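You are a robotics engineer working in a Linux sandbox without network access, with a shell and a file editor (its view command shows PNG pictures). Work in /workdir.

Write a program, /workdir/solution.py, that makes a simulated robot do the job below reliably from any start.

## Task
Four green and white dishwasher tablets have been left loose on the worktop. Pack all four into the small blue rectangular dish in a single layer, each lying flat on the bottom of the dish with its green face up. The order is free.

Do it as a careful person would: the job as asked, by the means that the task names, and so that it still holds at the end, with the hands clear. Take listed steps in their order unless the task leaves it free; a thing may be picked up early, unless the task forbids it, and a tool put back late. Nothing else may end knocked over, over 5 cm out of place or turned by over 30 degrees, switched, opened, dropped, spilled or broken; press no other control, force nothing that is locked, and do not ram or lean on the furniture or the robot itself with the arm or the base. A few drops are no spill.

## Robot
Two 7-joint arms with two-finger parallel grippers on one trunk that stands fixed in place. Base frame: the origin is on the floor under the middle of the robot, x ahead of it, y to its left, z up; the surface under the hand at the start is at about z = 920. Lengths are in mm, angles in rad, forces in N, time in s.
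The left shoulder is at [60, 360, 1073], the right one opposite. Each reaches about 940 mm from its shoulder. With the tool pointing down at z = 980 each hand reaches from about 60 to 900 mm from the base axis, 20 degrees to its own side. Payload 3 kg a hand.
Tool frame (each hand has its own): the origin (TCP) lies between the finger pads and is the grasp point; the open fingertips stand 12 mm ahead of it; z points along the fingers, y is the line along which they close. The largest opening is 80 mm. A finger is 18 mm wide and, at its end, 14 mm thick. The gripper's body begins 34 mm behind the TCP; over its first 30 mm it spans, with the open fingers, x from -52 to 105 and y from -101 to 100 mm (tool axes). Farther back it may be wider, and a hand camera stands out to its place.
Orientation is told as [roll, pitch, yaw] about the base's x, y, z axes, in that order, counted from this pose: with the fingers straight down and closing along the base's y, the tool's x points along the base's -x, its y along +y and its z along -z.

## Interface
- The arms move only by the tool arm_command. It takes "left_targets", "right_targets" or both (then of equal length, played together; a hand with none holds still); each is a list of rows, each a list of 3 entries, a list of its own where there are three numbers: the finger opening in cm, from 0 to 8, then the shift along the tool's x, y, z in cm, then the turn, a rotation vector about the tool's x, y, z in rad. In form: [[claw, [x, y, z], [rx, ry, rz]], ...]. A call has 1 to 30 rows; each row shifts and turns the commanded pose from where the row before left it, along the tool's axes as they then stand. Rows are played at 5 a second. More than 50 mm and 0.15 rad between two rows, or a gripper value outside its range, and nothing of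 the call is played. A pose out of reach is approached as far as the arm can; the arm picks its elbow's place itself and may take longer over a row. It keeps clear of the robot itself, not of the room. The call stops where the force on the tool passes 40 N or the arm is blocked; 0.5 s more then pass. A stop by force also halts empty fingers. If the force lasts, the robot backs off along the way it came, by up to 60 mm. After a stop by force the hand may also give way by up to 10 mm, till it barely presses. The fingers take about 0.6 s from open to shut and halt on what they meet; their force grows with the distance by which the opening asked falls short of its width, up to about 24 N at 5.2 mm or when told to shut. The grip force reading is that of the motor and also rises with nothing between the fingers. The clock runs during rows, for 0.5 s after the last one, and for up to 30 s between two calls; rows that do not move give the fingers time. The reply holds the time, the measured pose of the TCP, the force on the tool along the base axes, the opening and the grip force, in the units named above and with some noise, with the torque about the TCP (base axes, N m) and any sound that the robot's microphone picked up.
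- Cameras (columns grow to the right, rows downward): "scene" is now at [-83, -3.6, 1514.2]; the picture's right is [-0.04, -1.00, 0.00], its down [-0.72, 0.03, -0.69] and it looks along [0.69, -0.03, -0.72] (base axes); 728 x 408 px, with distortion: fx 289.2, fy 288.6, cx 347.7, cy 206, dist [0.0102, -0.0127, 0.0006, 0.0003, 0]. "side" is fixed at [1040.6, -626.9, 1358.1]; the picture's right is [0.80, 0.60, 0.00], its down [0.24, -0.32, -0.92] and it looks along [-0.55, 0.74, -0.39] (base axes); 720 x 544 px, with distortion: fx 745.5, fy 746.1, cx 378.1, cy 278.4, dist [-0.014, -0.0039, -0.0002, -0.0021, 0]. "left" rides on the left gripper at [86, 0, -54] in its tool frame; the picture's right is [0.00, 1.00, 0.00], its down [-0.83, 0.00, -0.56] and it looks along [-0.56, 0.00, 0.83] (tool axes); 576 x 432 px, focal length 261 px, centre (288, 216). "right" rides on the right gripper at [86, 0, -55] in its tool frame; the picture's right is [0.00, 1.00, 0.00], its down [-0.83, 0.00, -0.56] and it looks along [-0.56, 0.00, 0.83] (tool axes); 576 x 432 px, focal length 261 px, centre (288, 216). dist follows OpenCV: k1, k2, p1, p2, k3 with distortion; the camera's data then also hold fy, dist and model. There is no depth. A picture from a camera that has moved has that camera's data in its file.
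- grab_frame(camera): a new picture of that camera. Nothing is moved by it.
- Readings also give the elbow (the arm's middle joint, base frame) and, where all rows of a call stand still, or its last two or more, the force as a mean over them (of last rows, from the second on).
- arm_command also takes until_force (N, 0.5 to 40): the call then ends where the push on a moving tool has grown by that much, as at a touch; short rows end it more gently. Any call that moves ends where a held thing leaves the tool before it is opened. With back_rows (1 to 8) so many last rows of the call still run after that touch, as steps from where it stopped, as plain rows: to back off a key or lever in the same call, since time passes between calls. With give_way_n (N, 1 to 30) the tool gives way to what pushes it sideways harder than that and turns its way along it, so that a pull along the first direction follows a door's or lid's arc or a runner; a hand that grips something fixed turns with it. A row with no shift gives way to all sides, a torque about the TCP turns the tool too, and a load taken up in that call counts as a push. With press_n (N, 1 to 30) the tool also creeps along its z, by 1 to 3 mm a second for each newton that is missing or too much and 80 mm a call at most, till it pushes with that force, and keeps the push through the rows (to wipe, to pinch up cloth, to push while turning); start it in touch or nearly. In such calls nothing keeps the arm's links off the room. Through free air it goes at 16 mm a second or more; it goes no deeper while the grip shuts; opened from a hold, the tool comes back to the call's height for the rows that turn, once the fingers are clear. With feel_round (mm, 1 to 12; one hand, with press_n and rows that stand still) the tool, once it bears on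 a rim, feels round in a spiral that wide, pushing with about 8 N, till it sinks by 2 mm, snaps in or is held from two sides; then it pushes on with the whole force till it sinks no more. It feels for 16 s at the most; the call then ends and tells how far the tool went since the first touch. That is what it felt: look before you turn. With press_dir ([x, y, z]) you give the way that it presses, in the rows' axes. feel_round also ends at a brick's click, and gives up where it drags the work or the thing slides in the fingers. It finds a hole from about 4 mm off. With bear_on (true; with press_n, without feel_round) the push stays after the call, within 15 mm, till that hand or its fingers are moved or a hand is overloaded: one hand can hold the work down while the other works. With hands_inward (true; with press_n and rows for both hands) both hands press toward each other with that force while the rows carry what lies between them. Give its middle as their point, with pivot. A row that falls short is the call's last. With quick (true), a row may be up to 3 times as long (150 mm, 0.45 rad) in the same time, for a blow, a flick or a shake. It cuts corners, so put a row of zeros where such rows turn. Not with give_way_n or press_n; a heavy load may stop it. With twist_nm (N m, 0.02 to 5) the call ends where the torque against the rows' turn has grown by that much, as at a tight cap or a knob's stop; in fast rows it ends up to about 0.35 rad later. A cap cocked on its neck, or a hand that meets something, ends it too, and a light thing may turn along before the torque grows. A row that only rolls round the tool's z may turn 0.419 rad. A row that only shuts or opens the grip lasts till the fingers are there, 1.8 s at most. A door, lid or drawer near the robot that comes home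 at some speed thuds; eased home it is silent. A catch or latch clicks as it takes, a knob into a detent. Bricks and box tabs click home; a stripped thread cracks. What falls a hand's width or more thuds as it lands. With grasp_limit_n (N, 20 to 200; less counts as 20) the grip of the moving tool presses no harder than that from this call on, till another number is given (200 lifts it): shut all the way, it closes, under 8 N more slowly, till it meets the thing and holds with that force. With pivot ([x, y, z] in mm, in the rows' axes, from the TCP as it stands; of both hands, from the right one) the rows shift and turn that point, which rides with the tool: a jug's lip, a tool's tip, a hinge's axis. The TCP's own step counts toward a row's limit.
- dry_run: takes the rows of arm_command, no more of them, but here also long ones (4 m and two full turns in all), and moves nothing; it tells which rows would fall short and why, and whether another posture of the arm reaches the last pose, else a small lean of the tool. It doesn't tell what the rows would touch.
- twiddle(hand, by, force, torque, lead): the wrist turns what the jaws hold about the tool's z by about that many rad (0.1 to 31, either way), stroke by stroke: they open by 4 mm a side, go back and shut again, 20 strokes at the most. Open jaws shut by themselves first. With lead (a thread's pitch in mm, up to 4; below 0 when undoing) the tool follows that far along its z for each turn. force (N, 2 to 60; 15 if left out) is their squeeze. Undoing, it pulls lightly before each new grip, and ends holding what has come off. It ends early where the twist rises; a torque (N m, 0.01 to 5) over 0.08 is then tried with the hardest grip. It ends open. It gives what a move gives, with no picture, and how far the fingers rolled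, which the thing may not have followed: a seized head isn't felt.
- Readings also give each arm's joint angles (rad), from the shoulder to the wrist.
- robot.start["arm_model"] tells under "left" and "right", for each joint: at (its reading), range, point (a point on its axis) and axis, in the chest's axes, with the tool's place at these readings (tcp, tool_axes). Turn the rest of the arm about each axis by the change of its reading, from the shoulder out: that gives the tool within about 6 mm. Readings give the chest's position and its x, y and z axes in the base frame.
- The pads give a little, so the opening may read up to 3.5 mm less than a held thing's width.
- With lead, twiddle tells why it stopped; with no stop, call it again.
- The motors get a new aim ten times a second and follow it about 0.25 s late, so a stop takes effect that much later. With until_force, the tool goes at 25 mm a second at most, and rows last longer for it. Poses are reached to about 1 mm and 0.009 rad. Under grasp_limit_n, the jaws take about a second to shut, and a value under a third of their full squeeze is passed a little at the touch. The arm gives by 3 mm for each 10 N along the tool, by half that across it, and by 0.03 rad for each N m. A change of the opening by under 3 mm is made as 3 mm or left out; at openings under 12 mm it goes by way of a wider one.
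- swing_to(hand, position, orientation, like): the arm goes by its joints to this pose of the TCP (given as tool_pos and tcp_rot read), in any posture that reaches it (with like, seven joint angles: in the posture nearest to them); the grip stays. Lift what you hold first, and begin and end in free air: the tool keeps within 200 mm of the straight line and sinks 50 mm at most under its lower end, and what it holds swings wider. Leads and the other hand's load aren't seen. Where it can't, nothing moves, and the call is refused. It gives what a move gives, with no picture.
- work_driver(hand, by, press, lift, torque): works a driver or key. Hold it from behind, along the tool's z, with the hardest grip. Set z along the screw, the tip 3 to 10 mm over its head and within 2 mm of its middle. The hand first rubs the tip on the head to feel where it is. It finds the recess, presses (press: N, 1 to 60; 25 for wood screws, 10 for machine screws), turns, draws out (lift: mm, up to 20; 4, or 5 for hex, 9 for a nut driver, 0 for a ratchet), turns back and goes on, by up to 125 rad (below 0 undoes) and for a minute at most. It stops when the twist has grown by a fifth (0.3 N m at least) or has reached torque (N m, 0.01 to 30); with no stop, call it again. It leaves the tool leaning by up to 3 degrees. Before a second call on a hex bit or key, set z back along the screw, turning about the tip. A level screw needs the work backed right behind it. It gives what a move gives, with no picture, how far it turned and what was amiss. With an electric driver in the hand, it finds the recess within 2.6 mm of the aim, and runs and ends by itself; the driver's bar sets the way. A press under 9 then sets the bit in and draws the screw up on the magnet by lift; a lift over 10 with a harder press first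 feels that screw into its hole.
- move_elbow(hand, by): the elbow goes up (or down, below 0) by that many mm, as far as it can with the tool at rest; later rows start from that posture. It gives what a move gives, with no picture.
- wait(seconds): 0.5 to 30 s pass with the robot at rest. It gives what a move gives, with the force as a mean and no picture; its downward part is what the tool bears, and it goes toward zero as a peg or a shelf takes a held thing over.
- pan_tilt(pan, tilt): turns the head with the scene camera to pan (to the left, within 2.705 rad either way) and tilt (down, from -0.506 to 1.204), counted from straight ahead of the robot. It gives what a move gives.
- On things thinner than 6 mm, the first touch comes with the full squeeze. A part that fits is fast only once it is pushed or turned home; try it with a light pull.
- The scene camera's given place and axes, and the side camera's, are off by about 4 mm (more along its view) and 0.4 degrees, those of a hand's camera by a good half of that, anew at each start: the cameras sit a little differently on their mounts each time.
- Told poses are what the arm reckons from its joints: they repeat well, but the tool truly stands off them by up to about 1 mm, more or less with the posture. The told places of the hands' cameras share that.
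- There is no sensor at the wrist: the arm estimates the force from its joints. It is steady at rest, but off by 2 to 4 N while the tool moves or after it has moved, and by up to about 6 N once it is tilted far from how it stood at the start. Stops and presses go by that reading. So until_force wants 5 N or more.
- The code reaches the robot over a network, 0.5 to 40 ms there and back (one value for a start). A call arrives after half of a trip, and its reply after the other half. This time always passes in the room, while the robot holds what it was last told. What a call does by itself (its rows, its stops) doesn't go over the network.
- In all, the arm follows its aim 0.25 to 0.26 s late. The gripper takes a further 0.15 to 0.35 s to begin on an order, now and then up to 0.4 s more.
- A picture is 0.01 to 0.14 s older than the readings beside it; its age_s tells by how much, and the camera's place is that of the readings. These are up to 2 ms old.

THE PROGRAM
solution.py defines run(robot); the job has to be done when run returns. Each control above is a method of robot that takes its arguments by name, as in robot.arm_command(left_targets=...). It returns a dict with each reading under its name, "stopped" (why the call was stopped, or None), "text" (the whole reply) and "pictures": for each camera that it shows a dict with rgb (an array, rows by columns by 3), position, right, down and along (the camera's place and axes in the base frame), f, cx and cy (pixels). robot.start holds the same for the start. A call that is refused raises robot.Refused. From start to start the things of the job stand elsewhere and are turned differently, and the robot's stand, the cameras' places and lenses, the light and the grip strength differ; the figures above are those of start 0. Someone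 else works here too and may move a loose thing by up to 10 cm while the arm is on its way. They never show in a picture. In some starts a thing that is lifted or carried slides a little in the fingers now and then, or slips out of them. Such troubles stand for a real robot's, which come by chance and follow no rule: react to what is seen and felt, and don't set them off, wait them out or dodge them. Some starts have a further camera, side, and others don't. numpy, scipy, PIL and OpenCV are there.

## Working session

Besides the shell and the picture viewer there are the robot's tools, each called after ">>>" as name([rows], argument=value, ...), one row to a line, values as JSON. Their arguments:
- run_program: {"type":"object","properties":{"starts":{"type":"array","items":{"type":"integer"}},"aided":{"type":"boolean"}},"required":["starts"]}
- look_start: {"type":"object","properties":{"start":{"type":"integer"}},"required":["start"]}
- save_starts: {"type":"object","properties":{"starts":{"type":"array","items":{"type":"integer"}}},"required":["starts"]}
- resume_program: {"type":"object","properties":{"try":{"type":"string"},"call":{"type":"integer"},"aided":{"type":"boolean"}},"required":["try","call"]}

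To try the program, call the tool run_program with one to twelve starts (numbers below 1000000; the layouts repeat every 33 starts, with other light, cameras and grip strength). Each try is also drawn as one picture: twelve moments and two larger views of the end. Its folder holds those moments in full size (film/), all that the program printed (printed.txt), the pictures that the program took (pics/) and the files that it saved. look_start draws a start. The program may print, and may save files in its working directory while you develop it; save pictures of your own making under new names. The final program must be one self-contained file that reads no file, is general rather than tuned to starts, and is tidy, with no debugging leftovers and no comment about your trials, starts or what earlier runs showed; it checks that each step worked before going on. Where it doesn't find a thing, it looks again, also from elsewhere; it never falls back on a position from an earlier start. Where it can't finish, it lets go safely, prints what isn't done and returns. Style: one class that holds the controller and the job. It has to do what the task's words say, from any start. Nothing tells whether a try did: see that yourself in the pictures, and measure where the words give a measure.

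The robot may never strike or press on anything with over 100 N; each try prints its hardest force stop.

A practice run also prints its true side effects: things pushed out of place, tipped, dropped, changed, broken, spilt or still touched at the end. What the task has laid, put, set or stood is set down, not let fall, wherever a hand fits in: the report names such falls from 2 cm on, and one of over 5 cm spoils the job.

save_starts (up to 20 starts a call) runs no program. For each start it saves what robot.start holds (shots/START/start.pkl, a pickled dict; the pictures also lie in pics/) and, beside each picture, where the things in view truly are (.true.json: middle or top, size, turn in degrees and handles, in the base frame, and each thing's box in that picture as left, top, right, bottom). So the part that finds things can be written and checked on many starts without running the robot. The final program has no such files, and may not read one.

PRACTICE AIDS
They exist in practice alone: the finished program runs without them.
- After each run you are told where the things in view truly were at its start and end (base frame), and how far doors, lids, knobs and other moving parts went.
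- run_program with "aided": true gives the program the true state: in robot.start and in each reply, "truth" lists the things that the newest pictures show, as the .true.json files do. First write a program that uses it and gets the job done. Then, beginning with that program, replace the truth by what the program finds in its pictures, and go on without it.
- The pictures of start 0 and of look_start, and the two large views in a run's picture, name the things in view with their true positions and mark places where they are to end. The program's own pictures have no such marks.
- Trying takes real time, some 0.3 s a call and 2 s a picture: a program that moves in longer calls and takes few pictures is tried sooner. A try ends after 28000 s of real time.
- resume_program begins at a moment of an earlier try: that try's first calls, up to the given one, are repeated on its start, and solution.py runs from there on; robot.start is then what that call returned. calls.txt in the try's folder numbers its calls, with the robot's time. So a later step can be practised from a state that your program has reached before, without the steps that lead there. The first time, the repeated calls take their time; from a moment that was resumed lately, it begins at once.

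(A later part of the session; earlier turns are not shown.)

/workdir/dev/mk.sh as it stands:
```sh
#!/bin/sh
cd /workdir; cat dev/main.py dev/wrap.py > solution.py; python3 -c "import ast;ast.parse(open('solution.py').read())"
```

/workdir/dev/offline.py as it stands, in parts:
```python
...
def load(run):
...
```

>>> run_program(starts=[253,254,255,256,257,258,259,260,261,262,263], aided=false)

```text
start 253: the program ran to its end; ended at 137 s after 79 calls; force stops 0; side effects: none; picture: runs/020_start253/film.png
truly, at the start (base frame, mm): dishwasher tablet middle [645.0, 222.0, 927.0], turned 66.0 degrees; tablet dish top [780.0, 44.0, 924.0], turned 1.0 degrees; dishwasher tablet middle [626.0, 8.0, 927.0], turned 22.0 degrees; dishwasher tablet middle [735.0, -39.0, 927.0], turned -38.0 degrees; dishwasher tablet middle [571.0, -109.0, 927.0], turned -68.0 degrees; dish brush middle [800.0, -230.0, 940.0], turned -88.0 degrees; right hot plate heat dial middle [893.0, -320.0, 963.0], turned to 210.0 degrees (shut 210.0, open 0.0); spoon middle [798.0, 310.0, 929.0], turned -97.0 degrees; coffee tin lid middle [855.0, 155.0, 988.0], turned -90.0 degrees; left hot plate heat dial middle [893.0, -90.0, 963.0], turned to 210.0 degrees (shut 210.0, open 0.0); ground coffee tin middle [855.0, 155.0, 955.0], turned -90.0 degrees; tablet dish middle [780.0, 44.0, 934.0], turned 1.0 degrees; teaspoon middle [865.0, 325.0, 927.0], turned -76.0 degrees; mug middle [848.0, 475.0, 967.0], turned 155.0 degrees; kettle switch middle [943.0, 157.0, 958.0], turned to 0.0 degrees (shut 0.0, open 14.0)
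truly, at the end (base frame, mm): dishwasher tablet middle [769.0, 65.0, 931.0], turned 1.0 degrees; tablet dish top [780.0, 44.0, 924.0], turned 1.0 degrees; dishwasher tablet middle [768.0, 28.0, 931.0], turned 91.0 degrees; dishwasher tablet middle [738.0, 43.0, 931.0], turned -89.0 degrees; dishwasher tablet middle [815.0, 44.0, 931.0], turned -159.0 degrees
truly, parts that move: right hot plate heat dial turns from 210 (shut) to 0 (open) degrees: 210 at the start, 210 to 210 on the way, 210 at the end; left hot plate heat dial turns from 210 (shut) to 0 (open) degrees: 210 at the start, 210 to 210 on the way, 210 at the end; kettle switch turns from 0 (shut) to 14 (open) degrees: 0 at the start, 0 to 0 on the way, 0 at the end; kettle lid turns from 0 (shut) to 82 (open) degrees: -0 at the start, -0 to -0 on the way, -0 at the end; kitchen scale tare button slides from 0 (shut) to 2 (open) mm: -0 at the start, -0 to -0 on the way, -0 at the end; top drawer slides from 0 (shut) to 585 (open) mm: 0 at the start, 0 to 0 on the way, 0 at the end; second drawer slides from 0 (shut) to 585 (open) mm: 0 at the start, 0 to 0 on the way, 0 at the end; store cupboard drawer slides from 0 (shut) to 585 (open) mm: 0 at the start, 0 to 0 on the way, 0 at the end
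All four tablets lie flat in the dish, green face up.

start 254: the program ran to its end; ended at 146 s after 79 calls; force stops 0; side effects: none; picture: runs/020_start254/film.png
truly, at the start (base frame, mm): dishwasher tablet middle [610.0, 180.0, 927.0], turned 144.0 degrees; tablet dish top [743.0, 29.0, 924.0], turned -96.0 degrees; dishwasher tablet middle [581.0, 13.0, 927.0], turned -66.0 degrees; dishwasher tablet middle [663.0, -101.0, 927.0], turned 23.0 degrees; dishwasher tablet middle [510.0, -130.0, 927.0], turned -61.0 degrees; coffee tin lid middle [805.0, 155.0, 988.0], turned -90.0 degrees; spoon middle [748.0, 310.0, 929.0], turned -97.0 degrees; dish brush middle [750.0, -230.0, 940.0], turned -88.0 degrees; ground coffee tin middle [805.0, 155.0, 955.0], turned -90.0 degrees; tablet dish middle [743.0, 29.0, 934.0], turned -96.0 degrees; teaspoon middle [815.0, 325.0, 927.0], turned -76.0 degrees; right hot plate heat dial middle [843.0, -320.0, 963.0], turned to 210.0 degrees (shut 210.0, open 0.0)
truly, at the end (base frame, mm): dishwasher tablet middle [720.0, 4.0, 931.0], turned 174.0 degrees; tablet dish top [743.0, 29.0, 924.0], turned -96.0 degrees; dishwasher tablet middle [759.0, 2.0, 931.0], turned -6.0 degrees; dishwasher tablet middle [743.0, 38.0, 931.0], turned 5.0 degrees; dishwasher tablet middle [746.0, 71.0, 931.0], turned 4.0 degrees; tumbler middle [755.0, 595.0, 966.0], turned -90.0 degrees
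truly, parts that move: right hot plate heat dial turns from 210 (shut) to 0 (open) degrees: 210 at the start, 210 to 210 on the way, 210 at the end; left hot plate heat dial turns from 210 (shut) to 0 (open) degrees: 210 at the start, 210 to 210 on the way, 210 at the end; kettle switch turns from 0 (shut) to 14 (open) degrees: 0 at the start, 0 to 0 on the way, 0 at the end; kitchen scale tare button slides from 0 (shut) to 2 (open) mm: -0 at the start, -0 to -0 on the way, -0 at the end; top drawer slides from 0 (shut) to 585 (open) mm: 0 at the start, 0 to 0 on the way, 0 at the end; store cupboard drawer slides from 0 (shut) to 585 (open) mm: 0 at the start, 0 to 0 on the way, 0 at the end
All four tablets lie flat in the dish, green face up.

start 255: the program ran to its end; ended at 176 s after 96 calls; force stops 0; side effects: none; picture: runs/020_start255/film.png
truly, at the start (base frame, mm): dishwasher tablet middle [551.0, 51.0, 927.0], turned -72.0 degrees; tablet dish top [715.0, -30.0, 924.0], turned -90.0 degrees; dishwasher tablet middle [566.0, -23.0, 927.0], turned -107.0 degrees; dishwasher tablet middle [601.0, -77.0, 927.0], turned 78.0 degrees; dishwasher tablet middle [519.0, -233.0, 927.0], turned -41.0 degrees; coffee tin lid middle [755.0, 105.0, 988.0], turned -90.0 degrees; spoon middle [698.0, 260.0, 929.0], turned -97.0 degrees; ground coffee tin middle [755.0, 105.0, 955.0], turned -90.0 degrees; teaspoon middle [765.0, 275.0, 927.0], turned -76.0 degrees; kettle switch middle [843.0, 107.0, 958.0], turned to 0.0 degrees (shut 0.0, open 14.0); kettle lid middle [941.0, 159.0, 1135.0], turned to -0.0 degrees (shut 0.0, open 82.0); tablet dish middle [715.0, -30.0, 934.0], turned -90.0 degrees; mug middle [748.0, 425.0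, 967.0], turned 155.0 degrees; kitchen scale tare button middle [849.0, 330.0, 939.0], slid to -0.0 (shut 0.0, open 2.0); kettle middle [940.0, 131.0, 1034.0], turned -90.0 degrees; dish brush middle [700.0, -280.0, 940.0], turned -88.0 degrees
truly, at the end (base frame, mm): dishwasher tablet middle [693.0, -55.0, 931.0], turned 0.0 degrees; tablet dish top [714.0, -30.0, 924.0], turned -90.0 degrees; dishwasher tablet middle [714.0, -21.0, 931.0], turned -170.0 degrees; dishwasher tablet middle [712.0, 9.0, 931.0], turned 11.0 degrees; dishwasher tablet middle [734.0, -54.0, 931.0], turned 0.0 degrees; tumbler middle [705.0, 545.0, 966.0], turned -90.0 degrees; dish brush middle [700.0, -280.0, 940.0], turned -88.0 degrees; mug middle [748.0, 425.0, 967.0], turned 155.0 degrees; spoon middle [698.0, 260.0, 929.0], turned -97.0 degrees; espresso cup middle [755.0, 640.0, 948.0], turned -140.0 degrees
truly, parts that move: kettle switch turns from 0 (shut) to 14 (open) degrees: 0 at the start, 0 to 0 on the way, 0 at the end; kettle lid turns from 0 (shut) to 82 (open) degrees: -0 at the start, -0 to -0 on the way, -0 at the end; kitchen scale tare button slides from 0 (shut) to 2 (open) mm: -0 at the start, -0 to -0 on the way, -0 at the end; left hot plate heat dial turns from 210 (shut) to 0 (open) degrees: 210 at the start, 210 to 210 on the way, 210 at the end; right hot plate heat dial turns from 210 (shut) to 0 (open) degrees: 210 at the start, 210 to 210 on the way, 210 at the end; store cupboard drawer slides from 0 (shut) to 585 (open) mm: 0 at the start, 0 to 0 on the way, 0 at the end; top drawer slides from 0 (shut) to 585 (open) mm: 0 at the start, 0 to 0 on the way, 0 at the end
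All four tablets lie flat in the dish, green face up.

start 256: the program ran to its end; ended at 217 s after 115 calls; force stops 0; side effects: none; picture: runs/020_start256/film.png
truly, at the start (base frame, mm): dishwasher tablet middle [576.0, 224.0, 927.0], turned -65.0 degrees; tablet dish top [765.0, 70.0, 924.0], turned -90.0 degrees; dishwasher tablet middle [668.0, 155.0, 927.0], turned 20.0 degrees; dishwasher tablet middle [549.0, 31.0, 927.0], turned -36.0 degrees; dishwasher tablet middle [477.0, -84.0, 927.0], turned -127.0 degrees; spoon middle [748.0, 360.0, 929.0], turned -97.0 degrees; dish brush middle [750.0, -180.0, 940.0], turned -88.0 degrees; coffee tin lid middle [805.0, 205.0, 988.0], turned -90.0 degrees; left hot plate heat dial middle [843.0, -40.0, 963.0], turned to 210.0 degrees (shut 210.0, open 0.0); ground coffee tin middle [805.0, 205.0, 955.0], turned -90.0 degrees; tablet dish middle [765.0, 70.0, 934.0], turned -90.0 degrees; right hot plate heat dial middle [843.0, -270.0, 963.0], turned to 210.0 degrees (shut 210.0, open 0.0); teaspoon middle [815.0, 375.0, 927.0], turned -76.0 degrees; mug middle [798.0, 525.0, 967.0], turned 155.0 degrees
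truly, at the end (base frame, mm): dishwasher tablet middle [748.0, 107.0, 931.0], turned -80.0 degrees; tablet dish top [729.0, 74.0, 924.0], turned -91.0 degrees; dishwasher tablet middle [722.0, 35.0, 931.0], turned 89.0 degrees; dishwasher tablet middle [707.0, 74.0, 931.0], turned -91.0 degrees; dishwasher tablet middle [750.0, 51.0, 931.0], turned -91.0 degrees; spoon middle [748.0, 360.0, 929.0], turned -97.0 degrees; tumbler middle [755.0, 645.0, 966.0], turned -90.0 degrees
truly, parts that move: left hot plate heat dial turns from 210 (shut) to 0 (open) degrees: 210 at the start, 210 to 210 on the way, 210 at the end; right hot plate heat dial turns from 210 (shut) to 0 (open) degrees: 210 at the start, 210 to 210 on the way, 210 at the end; kettle switch turns from 0 (shut) to 14 (open) degrees: 0 at the start, 0 to 0 on the way, 0 at the end; kettle lid turns from 0 (shut) to 82 (open) degrees: -0 at the start, -0 to -0 on the way, -0 at the end; store cupboard drawer slides from 0 (shut) to 585 (open) mm: 0 at the start, 0 to 0 on the way, 0 at the end; top drawer slides from 0 (shut) to 585 (open) mm: 0 at the start, 0 to 0 on the way, 0 at the end; kitchen scale tare button slides from 0 (shut) to 2 (open) mm: -0 at the start, -0 to -0 on the way, -0 at the end
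All four tablets lie flat in the dish, green face up.

start 257: the program ran to its end; ended at 138 s after 80 calls; force stops 0; side effects: none; picture: runs/020_start257/film.png
truly, at the start (base frame, mm): dishwasher tablet middle [607.0, 230.0, 927.0], turned 128.0 degrees; tablet dish top [689.0, 66.0, 924.0], turned -3.0 degrees; dishwasher tablet middle [586.0, 138.0, 927.0], turned 89.0 degrees; dishwasher tablet middle [625.0, -55.0, 927.0], turned -72.0 degrees; dishwasher tablet middle [553.0, -121.0, 927.0], turned -164.0 degrees; tablet dish middle [689.0, 66.0, 934.0], turned -3.0 degrees; coffee tin lid middle [805.0, 205.0, 988.0], turned -90.0 degrees; spoon middle [748.0, 360.0, 929.0], turned -97.0 degrees; dish brush middle [750.0, -180.0, 940.0], turned -88.0 degrees; ground coffee tin middle [805.0, 205.0, 955.0], turned -90.0 degrees; right hot plate heat dial middle [843.0, -270.0, 963.0], turned to 210.0 degrees (shut 210.0, open 0.0); teaspoon middle [815.0, 375.0, 927.0], turned -76.0 degrees; kettle switch middle [893.0, 207.0, 958.0], turned to 0.0 degrees (shut 0.0, open 14.0); left hot plate heat dial middle [843.0, -40.0, 963.0], turned to 210.0 degrees (shut 210.0, open 0.0)
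truly, at the end (base frame, mm): dishwasher tablet middle [688.0, 84.0, 931.0], turned 177.0 degrees; tablet dish top [689.0, 66.0, 924.0], turned -3.0 degrees; dishwasher tablet middle [689.0, 47.0, 931.0], turned 177.0 degrees; dishwasher tablet middle [649.0, 68.0, 931.0], turned -94.0 degrees; dishwasher tablet middle [730.0, 64.0, 931.0], turned -93.0 degrees; spoon middle [748.0, 360.0, 929.0], turned -97.0 degrees; tumbler middle [755.0, 645.0, 966.0], turned -90.0 degrees
truly, parts that move: right hot plate heat dial turns from 210 (shut) to 0 (open) degrees: 210 at the start, 210 to 210 on the way, 210 at the end; kettle switch turns from 0 (shut) to 14 (open) degrees: 0 at the start, 0 to 0 on the way, 0 at the end; left hot plate heat dial turns from 210 (shut) to 0 (open) degrees: 210 at the start, 210 to 210 on the way, 210 at the end; store cupboard drawer slides from 0 (shut) to 585 (open) mm: 0 at the start, 0 to 0 on the way, 0 at the end; kettle lid turns from 0 (shut) to 82 (open) degrees: -0 at the start, -0 to -0 on the way, -0 at the end; top drawer slides from 0 (shut) to 585 (open) mm: 0 at the start, 0 to 0 on the way, 0 at the end; second drawer slides from 0 (shut) to 585 (open) mm: 0 at the start, 0 to 0 on the way, 0 at the end
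All four tablets lie flat in the dish, green face up.

start 258: the program ran to its end; ended at 151 s after 81 calls; force stops 0; side effects: none; picture: runs/020_start258/film.png
truly, at the start (base frame, mm): dishwasher tablet middle [555.0, 103.0, 927.0], turned 167.0 degrees; tablet dish top [732.0, 31.0, 924.0], turned 170.0 degrees; dishwasher tablet middle [603.0, 56.0, 927.0], turned -21.0 degrees; dishwasher tablet middle [617.0, -27.0, 927.0], turned -98.0 degrees; dishwasher tablet middle [668.0, -186.0, 927.0], turned 8.0 degrees; dish brush middle [750.0, -230.0, 940.0], turned -88.0 degrees; coffee tin lid middle [805.0, 155.0, 988.0], turned -90.0 degrees; right hot plate heat dial middle [843.0, -320.0, 963.0], turned to 210.0 degrees (shut 210.0, open 0.0); spoon middle [748.0, 310.0, 929.0], turned -97.0 degrees; ground coffee tin middle [805.0, 155.0, 955.0], turned -90.0 degrees; tablet dish middle [732.0, 31.0, 934.0], turned 170.0 degrees; left hot plate heat dial middle [843.0, -90.0, 963.0], turned to 210.0 degrees (shut 210.0, open 0.0); teaspoon middle [815.0, 325.0, 927.0], turned -76.0 degrees; kettle switch middle [893.0, 157.0, 958.0], turned to 0.0 degrees (shut 0.0, open 14.0); kettle lid middle [991.0, 209.0, 1135.0], turned to -0.0 degrees (shut 0.0, open 82.0); mug middle [798.0, 475.0, 967.0], turned 155.0 degrees
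truly, at the end (base frame, mm): dishwasher tablet middle [720.0, 11.0, 931.0], turned 170.0 degrees; tablet dish top [732.0, 31.0, 924.0], turned 170.0 degrees; dishwasher tablet middle [685.0, 39.0, 931.0], turned -100.0 degrees; dishwasher tablet middle [765.0, 32.0, 931.0], turned 19.0 degrees; dishwasher tablet middle [723.0, 51.0, 931.0], turned 79.0 degrees; tumbler middle [755.0, 595.0, 966.0], turned -90.0 degrees
truly, parts that move: right hot plate heat dial turns from 210 (shut) to 0 (open) degrees: 210 at the start, 210 to 210 on the way, 210 at the end; left hot plate heat dial turns from 210 (shut) to 0 (open) degrees: 210 at the start, 210 to 210 on the way, 210 at the end; kettle switch turns from 0 (shut) to 14 (open) degrees: 0 at the start, 0 to 0 on the way, 0 at the end; kettle lid turns from 0 (shut) to 82 (open) degrees: -0 at the start, -0 to -0 on the way, -0 at the end; top drawer slides from 0 (shut) to 585 (open) mm: 0 at the start, 0 to 0 on the way, 0 at the end; store cupboard drawer slides from 0 (shut) to 585 (open) mm: 0 at the start, 0 to 0 on the way, 0 at the end
All four tablets lie flat in the dish, green face up.

start 259: the program ran to its end; ended at 172 s after 99 calls; force stops 0; side effects: none; picture: runs/020_start259/film.png
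truly, at the start (base frame, mm): dishwasher tablet middle [583.0, 176.0, 927.0], turned -22.0 degrees; tablet dish top [745.0, 25.0, 924.0], turned 89.0 degrees; dishwasher tablet middle [607.0, 49.0, 927.0], turned 26.0 degrees; dishwasher tablet middle [643.0, -123.0, 927.0], turned -95.0 degrees; dishwasher tablet middle [670.0, -200.0, 927.0], turned 104.0 degrees; spoon middle [748.0, 310.0, 929.0], turned -97.0 degrees; coffee tin lid middle [805.0, 155.0, 988.0], turned -90.0 degrees; teaspoon middle [815.0, 325.0, 927.0], turned -76.0 degrees; mug middle [798.0, 475.0, 967.0], turned 155.0 degrees; ground coffee tin middle [805.0, 155.0, 955.0], turned -90.0 degrees; kitchen scale tare button middle [899.0, 380.0, 939.0], slid to -0.0 (shut 0.0, open 2.0); dish brush middle [750.0, -230.0, 940.0], turned -88.0 degrees; kettle switch middle [893.0, 157.0, 958.0], turned to 0.0 degrees (shut 0.0, open 14.0); tumbler middle [755.0, 595.0, 966.0], turned -90.0 degrees; tablet dish middle [745.0, 25.0, 934.0], turned 89.0 degrees; kettle lid middle [991.0, 209.0, 1135.0], turned to -0.0 degrees (shut 0.0, open 82.0)
truly, at the end (base frame, mm): dishwasher tablet middle [721.0, 32.0, 931.0], turned -91.0 degrees; tablet dish top [745.0, 25.0, 924.0], turned 89.0 degrees; dishwasher tablet middle [761.0, 34.0, 931.0], turned 9.0 degrees; dishwasher tablet middle [748.0, -7.0, 931.0], turned -61.0 degrees; dishwasher tablet middle [745.0, 71.0, 931.0], turned 179.0 degrees; tumbler middle [755.0, 595.0, 966.0], turned -90.0 degrees
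truly, parts that move: kitchen scale tare button slides from 0 (shut) to 2 (open) mm: -0 at the start, -0 to -0 on the way, -0 at the end; kettle switch turns from 0 (shut) to 14 (open) degrees: 0 at the start, 0 to 0 on the way, 0 at the end; kettle lid turns from 0 (shut) to 82 (open) degrees: -0 at the start, -0 to -0 on the way, -0 at the end; right hot plate heat dial turns from 210 (shut) to 0 (open) degrees: 210 at the start, 210 to 210 on the way, 210 at the end; left hot plate heat dial turns from 210 (shut) to 0 (open) degrees: 210 at the start, 210 to 210 on the way, 210 at the end; store cupboard drawer slides from 0 (shut) to 585 (open) mm: 0 at the start, 0 to 0 on the way, 0 at the end; top drawer slides from 0 (shut) to 585 (open) mm: 0 at the start, 0 to 0 on the way, 0 at the end; second drawer slides from 0 (shut) to 585 (open) mm: 0 at the start, 0 to 0 on the way, 0 at the end
All four tablets lie flat in the dish, green face up.

start 260: the program ran to its end; ended at 216 s after 126 calls; force stops 0; side effects: none; picture: runs/020_start260/film.png
truly, at the start (base frame, mm): dishwasher tablet middle [586.0, 124.0, 927.0], turned -112.0 degrees; tablet dish top [802.0, 7.0, 924.0], turned -69.0 degrees; dishwasher tablet middle [700.0, 68.0, 927.0], turned 98.0 degrees; dishwasher tablet middle [686.0, -28.0, 927.0], turned -30.0 degrees; dishwasher tablet middle [717.0, -244.0, 927.0], turned -109.0 degrees; spoon middle [798.0, 310.0, 929.0], turned -97.0 degrees; coffee tin lid middle [855.0, 155.0, 988.0], turned -90.0 degrees; dish brush middle [800.0, -230.0, 940.0], turned -88.0 degrees; teaspoon middle [865.0, 325.0, 927.0], turned -76.0 degrees; ground coffee tin middle [855.0, 155.0, 955.0], turned -90.0 degrees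; mug middle [848.0, 475.0, 967.0], turned 155.0 degrees; tablet dish middle [802.0, 7.0, 934.0], turned -69.0 degrees; left hot plate heat dial middle [893.0, -90.0, 963.0], turned to 210.0 degrees (shut 210.0, open 0.0); tumbler middle [805.0, 595.0, 966.0], turned -90.0 degrees; right hot plate heat dial middle [893.0, -320.0, 963.0], turned to 210.0 degrees (shut 210.0, open 0.0); kitchen scale tare button middle [949.0, 380.0, 939.0], slid to -0.0 (shut 0.0, open 2.0)
truly, at the end (base frame, mm): dishwasher tablet middle [817.0, 14.0, 931.0], turned -159.0 degrees; tablet dish top [801.0, 6.0, 924.0], turned -69.0 degrees; dishwasher tablet middle [780.0, 2.0, 931.0], turned 111.0 degrees; dishwasher tablet middle [814.0, -27.0, 931.0], turned -149.0 degrees; dishwasher tablet middle [788.0, 41.0, 931.0], turned -169.0 degrees
truly, parts that move: left hot plate heat dial turns from 210 (shut) to 0 (open) degrees: 210 at the start, 210 to 210 on the way, 210 at the end; right hot plate heat dial turns from 210 (shut) to 0 (open) degrees: 210 at the start, 210 to 210 on the way, 210 at the end; kitchen scale tare button slides from 0 (shut) to 2 (open) mm: -0 at the start, -0 to -0 on the way, -0 at the end; kettle switch turns from 0 (shut) to 14 (open) degrees: 0 at the start, 0 to 0 on the way, 0 at the end; kettle lid turns from 0 (shut) to 82 (open) degrees: -0 at the start, -0 to -0 on the way, -0 at the end; store cupboard drawer slides from 0 (shut) to 585 (open) mm: 0 at the start, 0 to 0 on the way, 0 at the end; top drawer slides from 0 (shut) to 585 (open) mm: 0 at the start, 0 to 0 on the way, 0 at the end
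All four tablets lie flat in the dish, green face up.

start 261: the program ran to its end; ended at 225 s after 129 calls; force stops 0; side effects: none; picture: runs/020_start261/film.png
truly, at the start (base frame, mm): dishwasher tablet middle [479.0, 61.0, 927.0], turned 11.0 degrees; tablet dish top [715.0, -30.0, 924.0], turned -90.0 degrees; dishwasher tablet middle [635.0, -73.0, 927.0], turned -36.0 degrees; dishwasher tablet middle [520.0, -132.0, 927.0], turned -6.0 degrees; dishwasher tablet middle [415.0, -259.0, 927.0], turned 140.0 degrees; coffee tin lid middle [755.0, 105.0, 988.0], turned -90.0 degrees; dish brush middle [700.0, -280.0, 940.0], turned -88.0 degrees; right hot plate heat dial middle [793.0, -370.0, 963.0], turned to 210.0 degrees (shut 210.0, open 0.0); ground coffee tin middle [755.0, 105.0, 955.0], turned -90.0 degrees; tablet dish middle [715.0, -30.0, 934.0], turned -90.0 degrees; spoon middle [698.0, 260.0, 929.0], turned -97.0 degrees; kettle switch middle [843.0, 107.0, 958.0], turned to 0.0 degrees (shut 0.0, open 14.0); teaspoon middle [765.0, 275.0, 927.0], turned -76.0 degrees; left hot plate heat dial middle [793.0, -140.0, 963.0], turned to 210.0 degrees (shut 210.0, open 0.0); kettle lid middle [941.0, 159.0, 1135.0], turned to -0.0 degrees (shut 0.0, open 82.0); kettle middle [940.0, 131.0, 1034.0], turned -90.0 degrees
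truly, at the end (base frame, mm): dishwasher tablet middle [733.0, -58.0, 931.0], turned -178.0 degrees; tablet dish top [715.0, -30.0, 924.0], turned -90.0 degrees; dishwasher tablet middle [714.0, -21.0, 931.0], turned 10.0 degrees; dishwasher tablet middle [695.0, -55.0, 931.0], turned 0.0 degrees; dishwasher tablet middle [713.0, 10.0, 931.0], turned -170.0 degrees; tumbler middle [705.0, 545.0, 966.0], turned -90.0 degrees; dish brush middle [700.0, -280.0, 940.0], turned -88.0 degrees; mug middle [748.0, 425.0, 967.0], turned 155.0 degrees; spoon middle [698.0, 260.0, 929.0], turned -97.0 degrees; espresso cup middle [755.0, 640.0, 948.0], turned -140.0 degrees
truly, parts that move: right hot plate heat dial turns from 210 (shut) to 0 (open) degrees: 210 at the start, 210 to 210 on the way, 210 at the end; kettle switch turns from 0 (shut) to 14 (open) degrees: 0 at the start, 0 to 0 on the way, 0 at the end; left hot plate heat dial turns from 210 (shut) to 0 (open) degrees: 210 at the start, 210 to 210 on the way, 210 at the end; kettle lid turns from 0 (shut) to 82 (open) degrees: -0 at the start, -0 to -0 on the way, -0 at the end; store cupboard drawer slides from 0 (shut) to 585 (open) mm: 0 at the start, 0 to 0 on the way, 0 at the end; kitchen scale tare button slides from 0 (shut) to 2 (open) mm: -0 at the start, -0 to -0 on the way, -0 at the end; top drawer slides from 0 (shut) to 585 (open) mm: 0 at the start, 0 to 0 on the way, 0 at the end
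All four tablets lie flat in the dish, green face up.

start 262: the program ran to its end; ended at 155 s after 81 calls; force stops 0; side effects: none; picture: runs/020_start262/film.png
truly, at the start (base frame, mm): dishwasher tablet middle [561.0, 133.0, 927.0], turned -60.0 degrees; tablet dish top [724.0, 12.0, 924.0], turned -114.0 degrees; dishwasher tablet middle [602.0, 15.0, 927.0], turned 100.0 degrees; dishwasher tablet middle [602.0, -38.0, 927.0], turned 68.0 degrees; dishwasher tablet middle [597.0, -176.0, 927.0], turned -13.0 degrees; spoon middle [748.0, 310.0, 929.0], turned -97.0 degrees; coffee tin lid middle [805.0, 155.0, 988.0], turned -90.0 degrees; dish brush middle [750.0, -230.0, 940.0], turned -88.0 degrees; ground coffee tin middle [805.0, 155.0, 955.0], turned -90.0 degrees; tablet dish middle [724.0, 12.0, 934.0], turned -114.0 degrees; teaspoon middle [815.0, 325.0, 927.0], turned -76.0 degrees; right hot plate heat dial middle [843.0, -320.0, 963.0], turned to 210.0 degrees (shut 210.0, open 0.0); mug middle [798.0, 475.0, 967.0], turned 155.0 degrees; left hot plate heat dial middle [843.0, -90.0, 963.0], turned to 210.0 degrees (shut 210.0, open 0.0); kettle switch middle [893.0, 157.0, 958.0], turned to 0.0 degrees (shut 0.0, open 14.0)
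truly, at the end (base frame, mm): dishwasher tablet middle [701.0, 16.0, 931.0], turned -114.0 degrees; tablet dish top [724.0, 12.0, 924.0], turned -114.0 degrees; dishwasher tablet middle [707.0, -24.0, 931.0], turned 156.0 degrees; dishwasher tablet middle [736.0, 44.0, 931.0], turned 46.0 degrees; dishwasher tablet middle [735.0, -2.0, 931.0], turned -24.0 degrees; tumbler middle [755.0, 595.0, 966.0], turned -90.0 degrees
truly, parts that move: right hot plate heat dial turns from 210 (shut) to 0 (open) degrees: 210 at the start, 210 to 210 on the way, 210 at the end; left hot plate heat dial turns from 210 (shut) to 0 (open) degrees: 210 at the start, 210 to 210 on the way, 210 at the end; kettle switch turns from 0 (shut) to 14 (open) degrees: 0 at the start, 0 to 0 on the way, 0 at the end; store cupboard drawer slides from 0 (shut) to 585 (open) mm: 0 at the start, 0 to 0 on the way, 0 at the end; kettle lid turns from 0 (shut) to 82 (open) degrees: -0 at the start, -0 to -0 on the way, -0 at the end; top drawer slides from 0 (shut) to 585 (open) mm: 0 at the start, 0 to 0 on the way, 0 at the end
All four tablets lie flat in the dish, green face up.

start 263: the program ran to its end; ended at 185 s after 97 calls; force stops 0; side effects: none; picture: runs/020_start263/film.png
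truly, at the start (base frame, mm): dishwasher tablet middle [625.0, 130.0, 927.0], turned -113.0 degrees; tablet dish top [758.0, 13.0, 924.0], turned -19.0 degrees; dishwasher tablet middle [648.0, 26.0, 927.0], turned 118.0 degrees; dishwasher tablet middle [679.0, -116.0, 927.0], turned 17.0 degrees; dishwasher tablet middle [675.0, -214.0, 927.0], turned 39.0 degrees; spoon middle [748.0, 310.0, 929.0], turned -97.0 degrees; coffee tin lid middle [805.0, 155.0, 988.0], turned -90.0 degrees; ground coffee tin middle [805.0, 155.0, 955.0], turned -90.0 degrees; teaspoon middle [815.0, 325.0, 927.0], turned -76.0 degrees; dish brush middle [750.0, -230.0, 940.0], turned -88.0 degrees; mug middle [798.0, 475.0, 967.0], turned 155.0 degrees; kettle switch middle [893.0, 157.0, 958.0], turned to 0.0 degrees (shut 0.0, open 14.0); kettle lid middle [991.0, 209.0, 1135.0], turned to -0.0 degrees (shut 0.0, open 82.0); tablet dish middle [758.0, 13.0, 934.0], turned -19.0 degrees; right hot plate heat dial middle [843.0, -320.0, 963.0], turned to 210.0 degrees (shut 210.0, open 0.0); kitchen scale tare button middle [899.0, 380.0, 939.0], slid to -0.0 (shut 0.0, open 2.0)
truly, at the end (base frame, mm): dishwasher tablet middle [726.0, 3.0, 931.0], turned -108.0 degrees; tablet dish top [755.0, 14.0, 924.0], turned -19.0 degrees; dishwasher tablet middle [740.0, 42.0, 931.0], turned -109.0 degrees; dishwasher tablet middle [795.0, -1.0, 931.0], turned 72.0 degrees; dishwasher tablet middle [765.0, 9.0, 931.0], turned 71.0 degrees; tumbler middle [755.0, 595.0, 966.0], turned -90.0 degrees
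truly, parts that move: kettle switch turns from 0 (shut) to 14 (open) degrees: 0 at the start, 0 to 0 on the way, 0 at the end; kettle lid turns from 0 (shut) to 82 (open) degrees: -0 at the start, -0 to -0 on the way, -0 at the end; right hot plate heat dial turns from 210 (shut) to 0 (open) degrees: 210 at the start, 210 to 210 on the way, 210 at the end; kitchen scale tare button slides from 0 (shut) to 2 (open) mm: -0 at the start, -0 to -0 on the way, -0 at the end; left hot plate heat dial turns from 210 (shut) to 0 (open) degrees: 210 at the start, 210 to 210 on the way, 210 at the end; store cupboard drawer slides from 0 (shut) to 585 (open) mm: 0 at the start, 0 to 0 on the way, 0 at the end; top drawer slides from 0 (shut) to 585 (open) mm: 0 at the start, 0 to 0 on the way, 0 at the end
All four tablets lie flat in the dish, green face up.
```

```bash
cd /workdir; cat > dev/ends.py <<'E'
import sys,glob,os,cv2,numpy as np
tiles=[]
for d in sorted(sum((glob.glob('/workdir/runs/'+a) for a in sys.argv[1:]),[])):
    f=sorted(glob.glob(d+'/pics/*.png'))[-1]
    im=cv2.imread(f); b,g,r=[im[...,k].astype(int) for k in range(3)]
    m=(((g-r)>30)&((g-b)>10)&(g>90)).astype(np.uint8); m=cv2.morphologyEx(m,cv2.MORPH_OPEN,np.ones((7,7)))
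    ys,xs=np.nonzero(m); x,y=int(np.median(xs)),int(np.median(ys))
    p=cv2.copyMakeBorder(im,120,120,120,120,cv2.BORDER_CONSTANT)[y:y+240,x:x+240]
    p=cv2.resize(p,(200,200),interpolation=cv2.INTER_AREA)
    cv2.putText(p,d.split('start')[-1],(5,18),0,0.55,(0,0,255),2); tiles.append(p)
while len(tiles)%7: tiles.append(np.zeros_like(tiles[0]))
cv2.imwrite('/tmp/a.png',np.vstack([np.hstack(tiles[i:i+7]) for i in range(0,len(tiles),7)]))
E
python3 dev/ends.py '018*' '019*' '020*'
```

```text
(no output)
```

View /tmp/a.png

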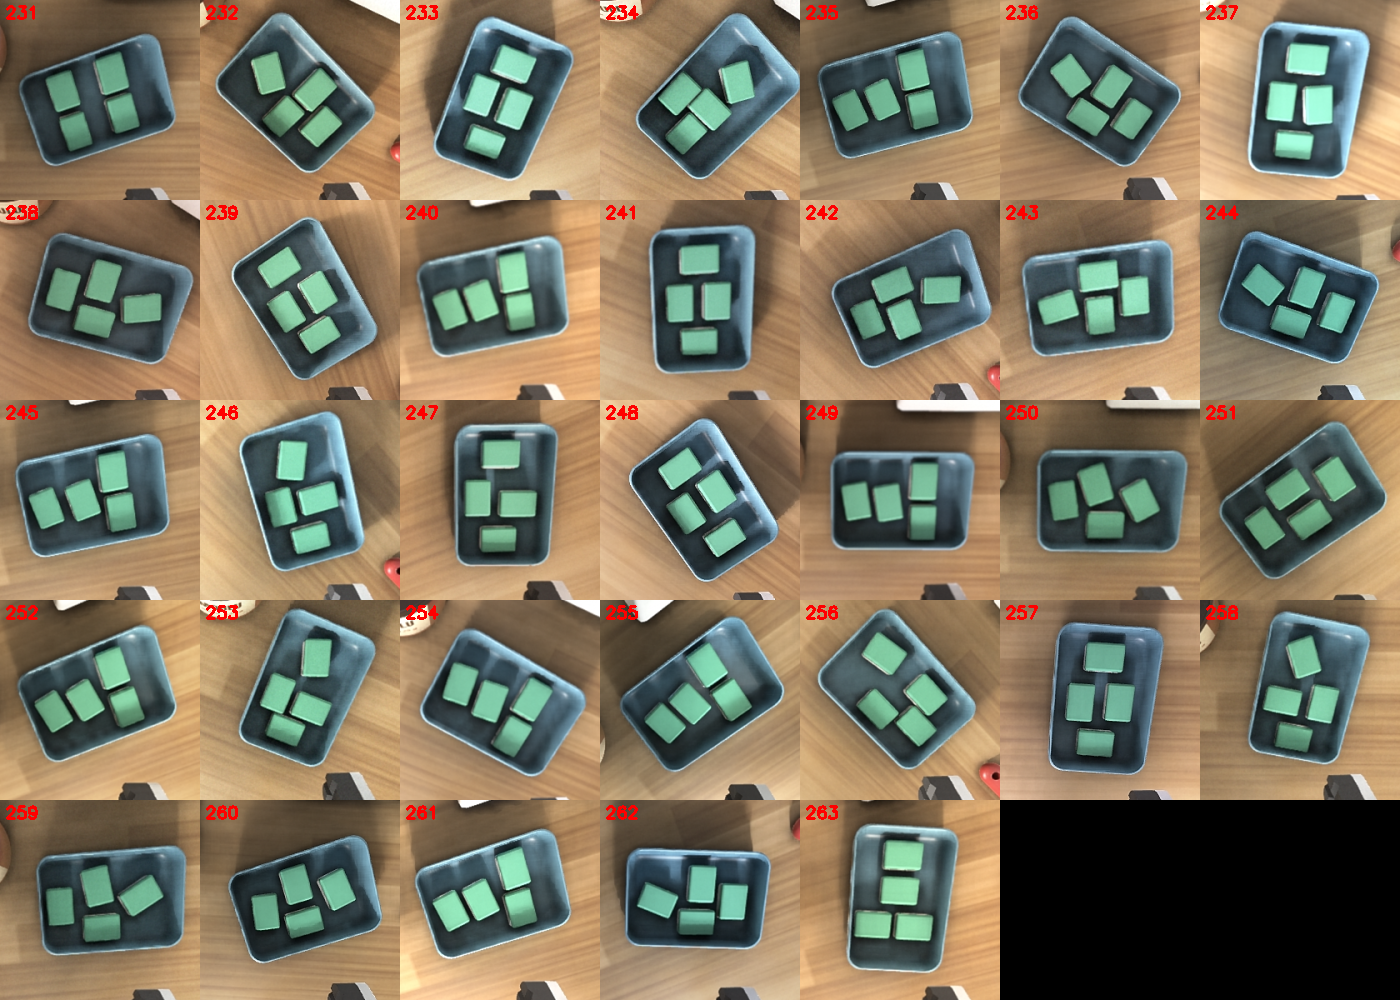

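```bash
cd /workdir; cat runs/018_start233/pics/$(ls runs/018_start233/pics | grep json | sed -n 12p); echo; awk '{print $NF}' runs/018_start233/calls.txt | sort | uniq -c; cat > dev/seq.py <<'E'
import sys,glob,json,os
for d in sorted(sum((glob.glob('/workdir/runs/'+a) for a in sys.argv[1:]),[])):
    calls=[l.split() for l in open(d+'/calls.txt')]
    js=[f for f in sorted(glob.glob(d+'/pics/*.json')) if not os.path.basename(f).startswith('000')]
    print(d.split('/')[-1],len(js),sum(c[3]=='grab_frame' for c in calls))
E
python3 dev/seq.py '018*'; ls runs/018_start233/pics | head -40 | tr '\n' ' '
```

```text
{"position": [652.6, 10.7, 1145.0], "right": [-0.1443, -0.9895, 0.0016], "down": [-0.9741, 0.1424, 0.1755], "along": [-0.1739, 0.0238, -0.9845], "f": 260.9, "cx": 288.0, "cy": 216.0, "age_s": 0.123}
     89 arm_command
     57 grab_frame
018_start231 42 42
018_start232 24 24
018_start233 57 57
018_start234 36 36
018_start235 31 31
018_start236 31 31
018_start237 24 24
018_start238 42 42
018_start239 24 24
018_start240 31 31
018_start241 24 24
000_left.json 000_left.png 000_right.json 000_right.png 000_scene.json 000_scene.png 000_side.json 000_side.png 003_right.json 003_right.png 006_right.json 006_right.png 008_right.json 008_right.png 012_left.json 012_left.png 015_left.json 015_left.png 017_left.json 017_left.png 020_left.json 020_left.png 022_left.json 022_left.png 024_left.json 024_left.png 027_left.json 027_left.png 029_left.json 029_left.png 031_left.json 031_left.png 034_left.json 034_left.png 037_left.json 037_left.png 039_left.json 039_left.png 041_left.json 041_left.png 
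```

```bash
cd /workdir; cat > dev/seq.py <<'E'
import sys,glob,json,os,cv2,numpy as np
for d in sorted(sum((glob.glob('/workdir/runs/'+a) for a in sys.argv[1:]),[])):
    calls=[l.split() for l in open(d+'/calls.txt')]
    js=[f for f in sorted(glob.glob(d+'/pics/*.json')) if not os.path.basename(f).startswith('000')]
    gaps=[];n=0
    for c in calls:
        if c[3]=='grab_frame': gaps.append(n);n=0
        else: n+=1
    out=[];run=0
    for k,(f,g) in enumerate(zip(js,gaps)):
        if k<6: continue
        z=json.load(open(f))['position'][2]
        if abs(z-1145)<4:
            if run==0: out.append(f'.{g}.')
            run+=1; continue
        if run: out.append(f'L{run}'); run=0
        im=cv2.imread(f[:-4]+'png').astype(int); p=im[312:340,278:298]
        held=np.mean(((p[...,1]-p[...,2])>15)&(p[...,1]>p[...,0]))>0.5
        out.append(f'.{g}.'+('HELD' if held else 'hover')+os.path.basename(f)[:3].lstrip('0'))
    out.append(f'L{run}')
    print(d.split('start')[-1],''.join(out))
E
python3 dev/seq.py '018*' '019*' '020*'
```

```text
231 .1.L2.2.hover26.4.HELD33.5.L6.1.hover55.8.L2.2.hover74.4.HELD80.5.L2.2.hover93.4.HELD99.5.L2.2.hover112.4.HELD118.6.L2.1.hover130.1.L6.1.hover146.4.HELD151.6.L2
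232 .1.L2.2.hover26.4.HELD33.5.L2.2.hover46.4.HELD53.5.L2.1.hover66.4.HELD72.5.L2.1.hover83.4.HELD90.5.L2
233 .1.L6.1.hover34.1.L6.1.HELD51.1.L10.1.hover78.4.HELD84.5.L6.1.hover105.1.L6.1.hover121.4.HELD127.5.L2.2.hover139.4.HELD145.5.L2.1.hover156.4.HELD162.5.L2
234 .1.L2.1.hover26.4.HELD32.5.L2.1.hover44.4.HELD50.5.L2.1.hover62.4.HELD68.5.L6.1.hover90.4.HELD96.5.L2.1.hover108.4.HELD114.5.L2.1.hover125.4.HELD131.6.L2
235 .1.L2.1.hover25.1.L6.1.hover42.4.HELD48.5.L2.2.hover62.4.HELD68.5.L2.2.hover82.4.HELD88.5.L2.1.hover101.4.HELD107.5.L2
236 .1.L2.1.hover25.4.HELD31.5.L2.1.hover45.4.HELD51.5.L2.2.hover65.1.L6.1.hover82.4.HELD88.5.L2.1.hover100.4.HELD106.5.L2
237 .1.L2.1.hover25.4.HELD31.5.L2.1.hover43.4.HELD50.5.L2.2.hover64.4.HELD71.5.L2.2.hover85.4.HELD91.5.L2
238 .1.L2.2.hover26.4.HELD32.5.L6.1.hover54.8.L2.2.hover71.4.HELD77.5.L2.1.hover88.4.HELD94.5.L2.1.hover106.4.HELD112.5.L2.1.hover123.5.L6.1.hover143.4.HELD149.5.L2
239 .1.L2.1.hover25.4.HELD31.5.L2.1.hover43.4.HELD49.5.L2.2.hover63.4.HELD70.5.L2.2.hover83.4.HELD89.5.L2
240 .1.L2.2.hover27.4.HELD34.5.L2.2.hover48.4.HELD55.5.L2.1.hover68.1.L6.1.hover84.4.HELD90.5.L2.1.hover101.4.HELD107.5.L2
241 .1.L2.2.hover26.4.HELD32.5.L2.2.hover46.4.HELD53.6.L2.1.hover67.4.HELD73.5.L2.1.hover85.4.HELD91.5.L2
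242 .1.L2.2.hover26.4.HELD32.6.L2.1.hover46.4.HELD52.6.L2.2.hover67.4.HELD74.5.L2.2.hover87.4.HELD93.5.L2
243 .1.L2.1.hover25.4.HELD31.5.L2.1.hover44.4.HELD50.5.L2.2.hover65.4.HELD71.5.L2.1.hover84.4.HELD90.5.L2
244 .1.L6.2.hover35.4.HELD42.5.L6.2.hover65.8.L2.1.hover82.4.HELD88.5.L2.1.hover99.4.HELD105.5.L2.2.hover119.4.HELD124.5.L2.2.hover137.4.HELD142.5.L2
245 .1.L2.2.HELD27.1.L6.1.hover45.4.HELD51.5.L2.1.hover63.4.HELD70.5.L2.1.hover82.4.HELD89.5.L2.1.hover100.1.L6.1.hover116.4.HELD122.5.L2
246 .1.L2.2.hover26.4.HELD33.5.L2.1.hover46.4.HELD52.5.L2.2.hover66.4.HELD73.5.L2.2.hover87.4.HELD93.5.L2
247 .1.L2.2.hover27.4.HELD33.5.L2.1.hover46.4.HELD52.5.L2.1.hover64.4.HELD71.5.L2.1.hover83.4.HELD89.5.L2
248 .1.L2.2.hover27.4.hover34.5.L2.2.hover48.4.HELD54.5.L2.2.hover68.4.hover75.6.L6.1.hover97.4.HELD103.5.L2
249 .1.L2.1.hover25.4.HELD31.5.L2.2.hover45.4.HELD51.5.L2.1.hover65.4.HELD71.5.L2.2.hover84.4.hover90.5.L2
250 .1.L2.1.hover25.4.HELD31.5.L2.1.hover43.4.HELD50.5.L2.2.hover63.4.HELD69.5.L2.1.hover81.4.HELD88.5.L2
251 .1.L2.1.hover24.1.L6.1.HELD41.4.HELD47.5.L2.2.hover61.4.HELD68.5.L2.1.hover80.4.HELD86.5.L2.1.hover98.4.HELD104.5.L2
252 .1.L2.1.hover25.5.L6.1.hover47.4.HELD53.5.L2.2.hover67.4.HELD74.5.L2.1.hover86.4.HELD93.5.L6.2.hover115.4.HELD120.5.L6.2.hover142.4.HELD147.5.L2
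253 .1.L2.1.hover25.4.HELD31.5.L2.1.hover44.4.HELD51.5.L2.1.hover63.4.HELD70.5.L2.1.hover82.4.HELD88.5.L2
254 .1.L2.1.hover26.4.HELD32.5.L2.1.hover45.4.HELD51.5.L2.1.hover64.4.HELD71.5.L2.1.hover83.4.HELD89.5.L2
255 .1.L2.2.hover27.4.HELD34.5.L2.1.hover47.1.L6.2.HELD65.4.HELD72.5.L2.2.hover86.4.HELD92.5.L2.1.hover104.4.HELD110.5.L2
256 .1.L2.1.hover25.4.HELD31.5.L6.1.hover53.8.L2.1.hover70.4.HELD76.5.L2.1.hover88.4.hover94.5.L2.1.hover105.4.HELD111.5.L2.1.hover122.4.HELD128.5.L2
257 .1.L2.1.hover25.4.HELD31.5.L2.1.hover43.4.HELD50.5.L2.2.hover64.4.HELD70.5.L2.1.hover82.4.HELD88.5.L2
258 .1.L2.1.hover26.4.HELD32.5.L2.2.hover45.4.HELD52.5.L2.1.hover64.4.HELD71.5.L2.2.hover84.4.HELD90.5.L2
259 .1.L2.1.hover26.5.L6.2.hover48.4.HELD55.5.L2.1.hover67.4.HELD73.5.L2.2.hover87.4.HELD93.5.L2.1.hover105.4.HELD111.5.L2
260 .1.L2.1.hover24.4.HELD31.5.L2.1.hover43.4.HELD49.5.L2.2.hover62.7.L6.2.hover87.4.hover93.5.L2.2.hover106.4.HELD112.5.L6.2.hover134.4.HELD140.5.L2
261 .1.L6.2.hover36.4.HELD42.5.L6.2.hover67.4.HELD74.5.L6.1.hover96.4.HELD101.5.L6.2.hover123.4.HELD129.5.L2.1.hover140.4.HELD146.5.L2
262 .1.L2.2.hover26.4.HELD32.5.L2.2.hover46.4.HELD52.5.L2.1.hover66.4.HELD72.5.L2.1.hover84.4.HELD90.5.L2
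263 .1.L2.2.hover27.2.L6.1.hover45.4.HELD51.5.L2.1.hover63.4.HELD70.6.L2.1.hover84.4.HELD90.5.L2.2.hover103.4.HELD109.5.L2
```

```bash
cd /workdir; cat > dev/pp.py <<'E'
import sys,glob,cv2,numpy as np
tiles=[]
for a in sys.argv[1:]:
    s,*ns=a.split(':'); d=glob.glob(f'/workdir/runs/0[12]*_start{s}')[-1]
    fs=sorted(glob.glob(d+'/pics/*.png'))
    for n in ns:
        base,_,off=n.partition('+')
        i=[k for k,f in enumerate(fs) if int(f.split('/')[-1][:3])==int(base)][0]+int(off or 0)
        im=cv2.resize(cv2.imread(fs[i]),(384,288),interpolation=cv2.INTER_AREA)
        cv2.putText(im,s+' '+fs[i].split('/')[-1][:-4],(5,18),0,0.55,(0,0,255),2); tiles.append(im)
while len(tiles)%4: tiles.append(np.zeros_like(tiles[0]))
cv2.imwrite('/tmp/a.png',np.vstack([np.hstack(tiles[i:i+4]) for i in range(0,len(tiles),4)]))
E
python3 dev/pp.py 238:123:123+3 252:25:25+3 259:26:26+3 260:62:62+3 233:34:51:51+3:105; for s in 238 252 259 260; do echo $s; done; sed -n '48,62p' runs/020_start260/calls.txt
```

```text
238
252
259
260
48 75.6 s grab_frame
49 82.5 s arm_command
50 84.0 s arm_command
51 84.0 s grab_frame
52 85.2 s arm_command
53 87.7 s arm_command
54 88.9 s arm_command
55 90.1 s arm_command
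56 91.4 s arm_command
57 97.9 s arm_command
58 99.8 s arm_command
59 99.8 s grab_frame
60 101.6 s arm_command
61 101.6 s grab_frame
62 103.8 s arm_command
```

View /tmp/a.png

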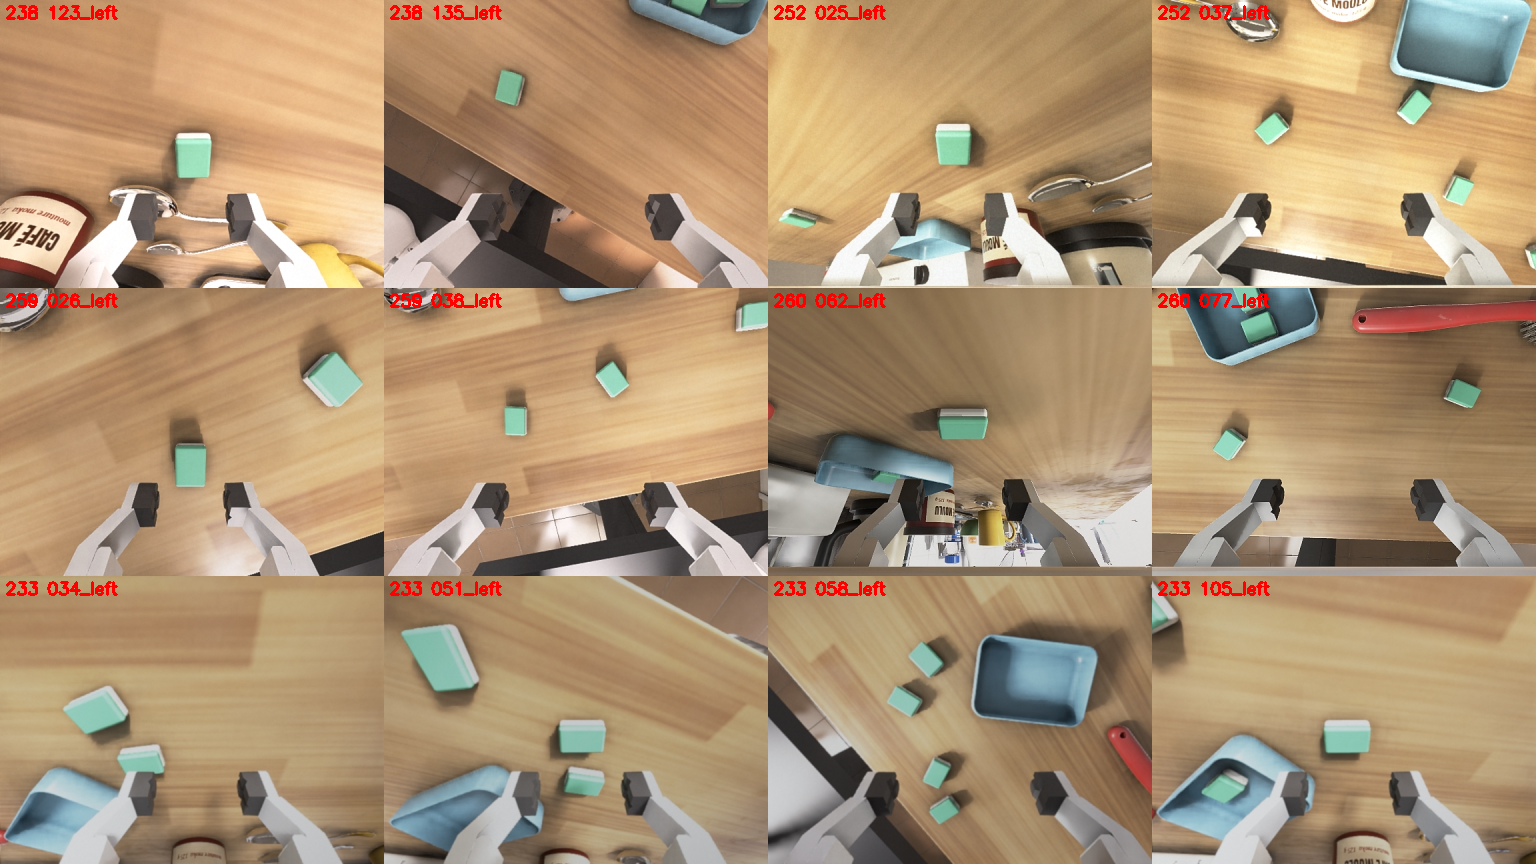

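```bash
cd /workdir; cp solution.py dev/final_v1.py; bash dev/mk.sh; wc -l solution.py
```

```text
1608 solution.py
```

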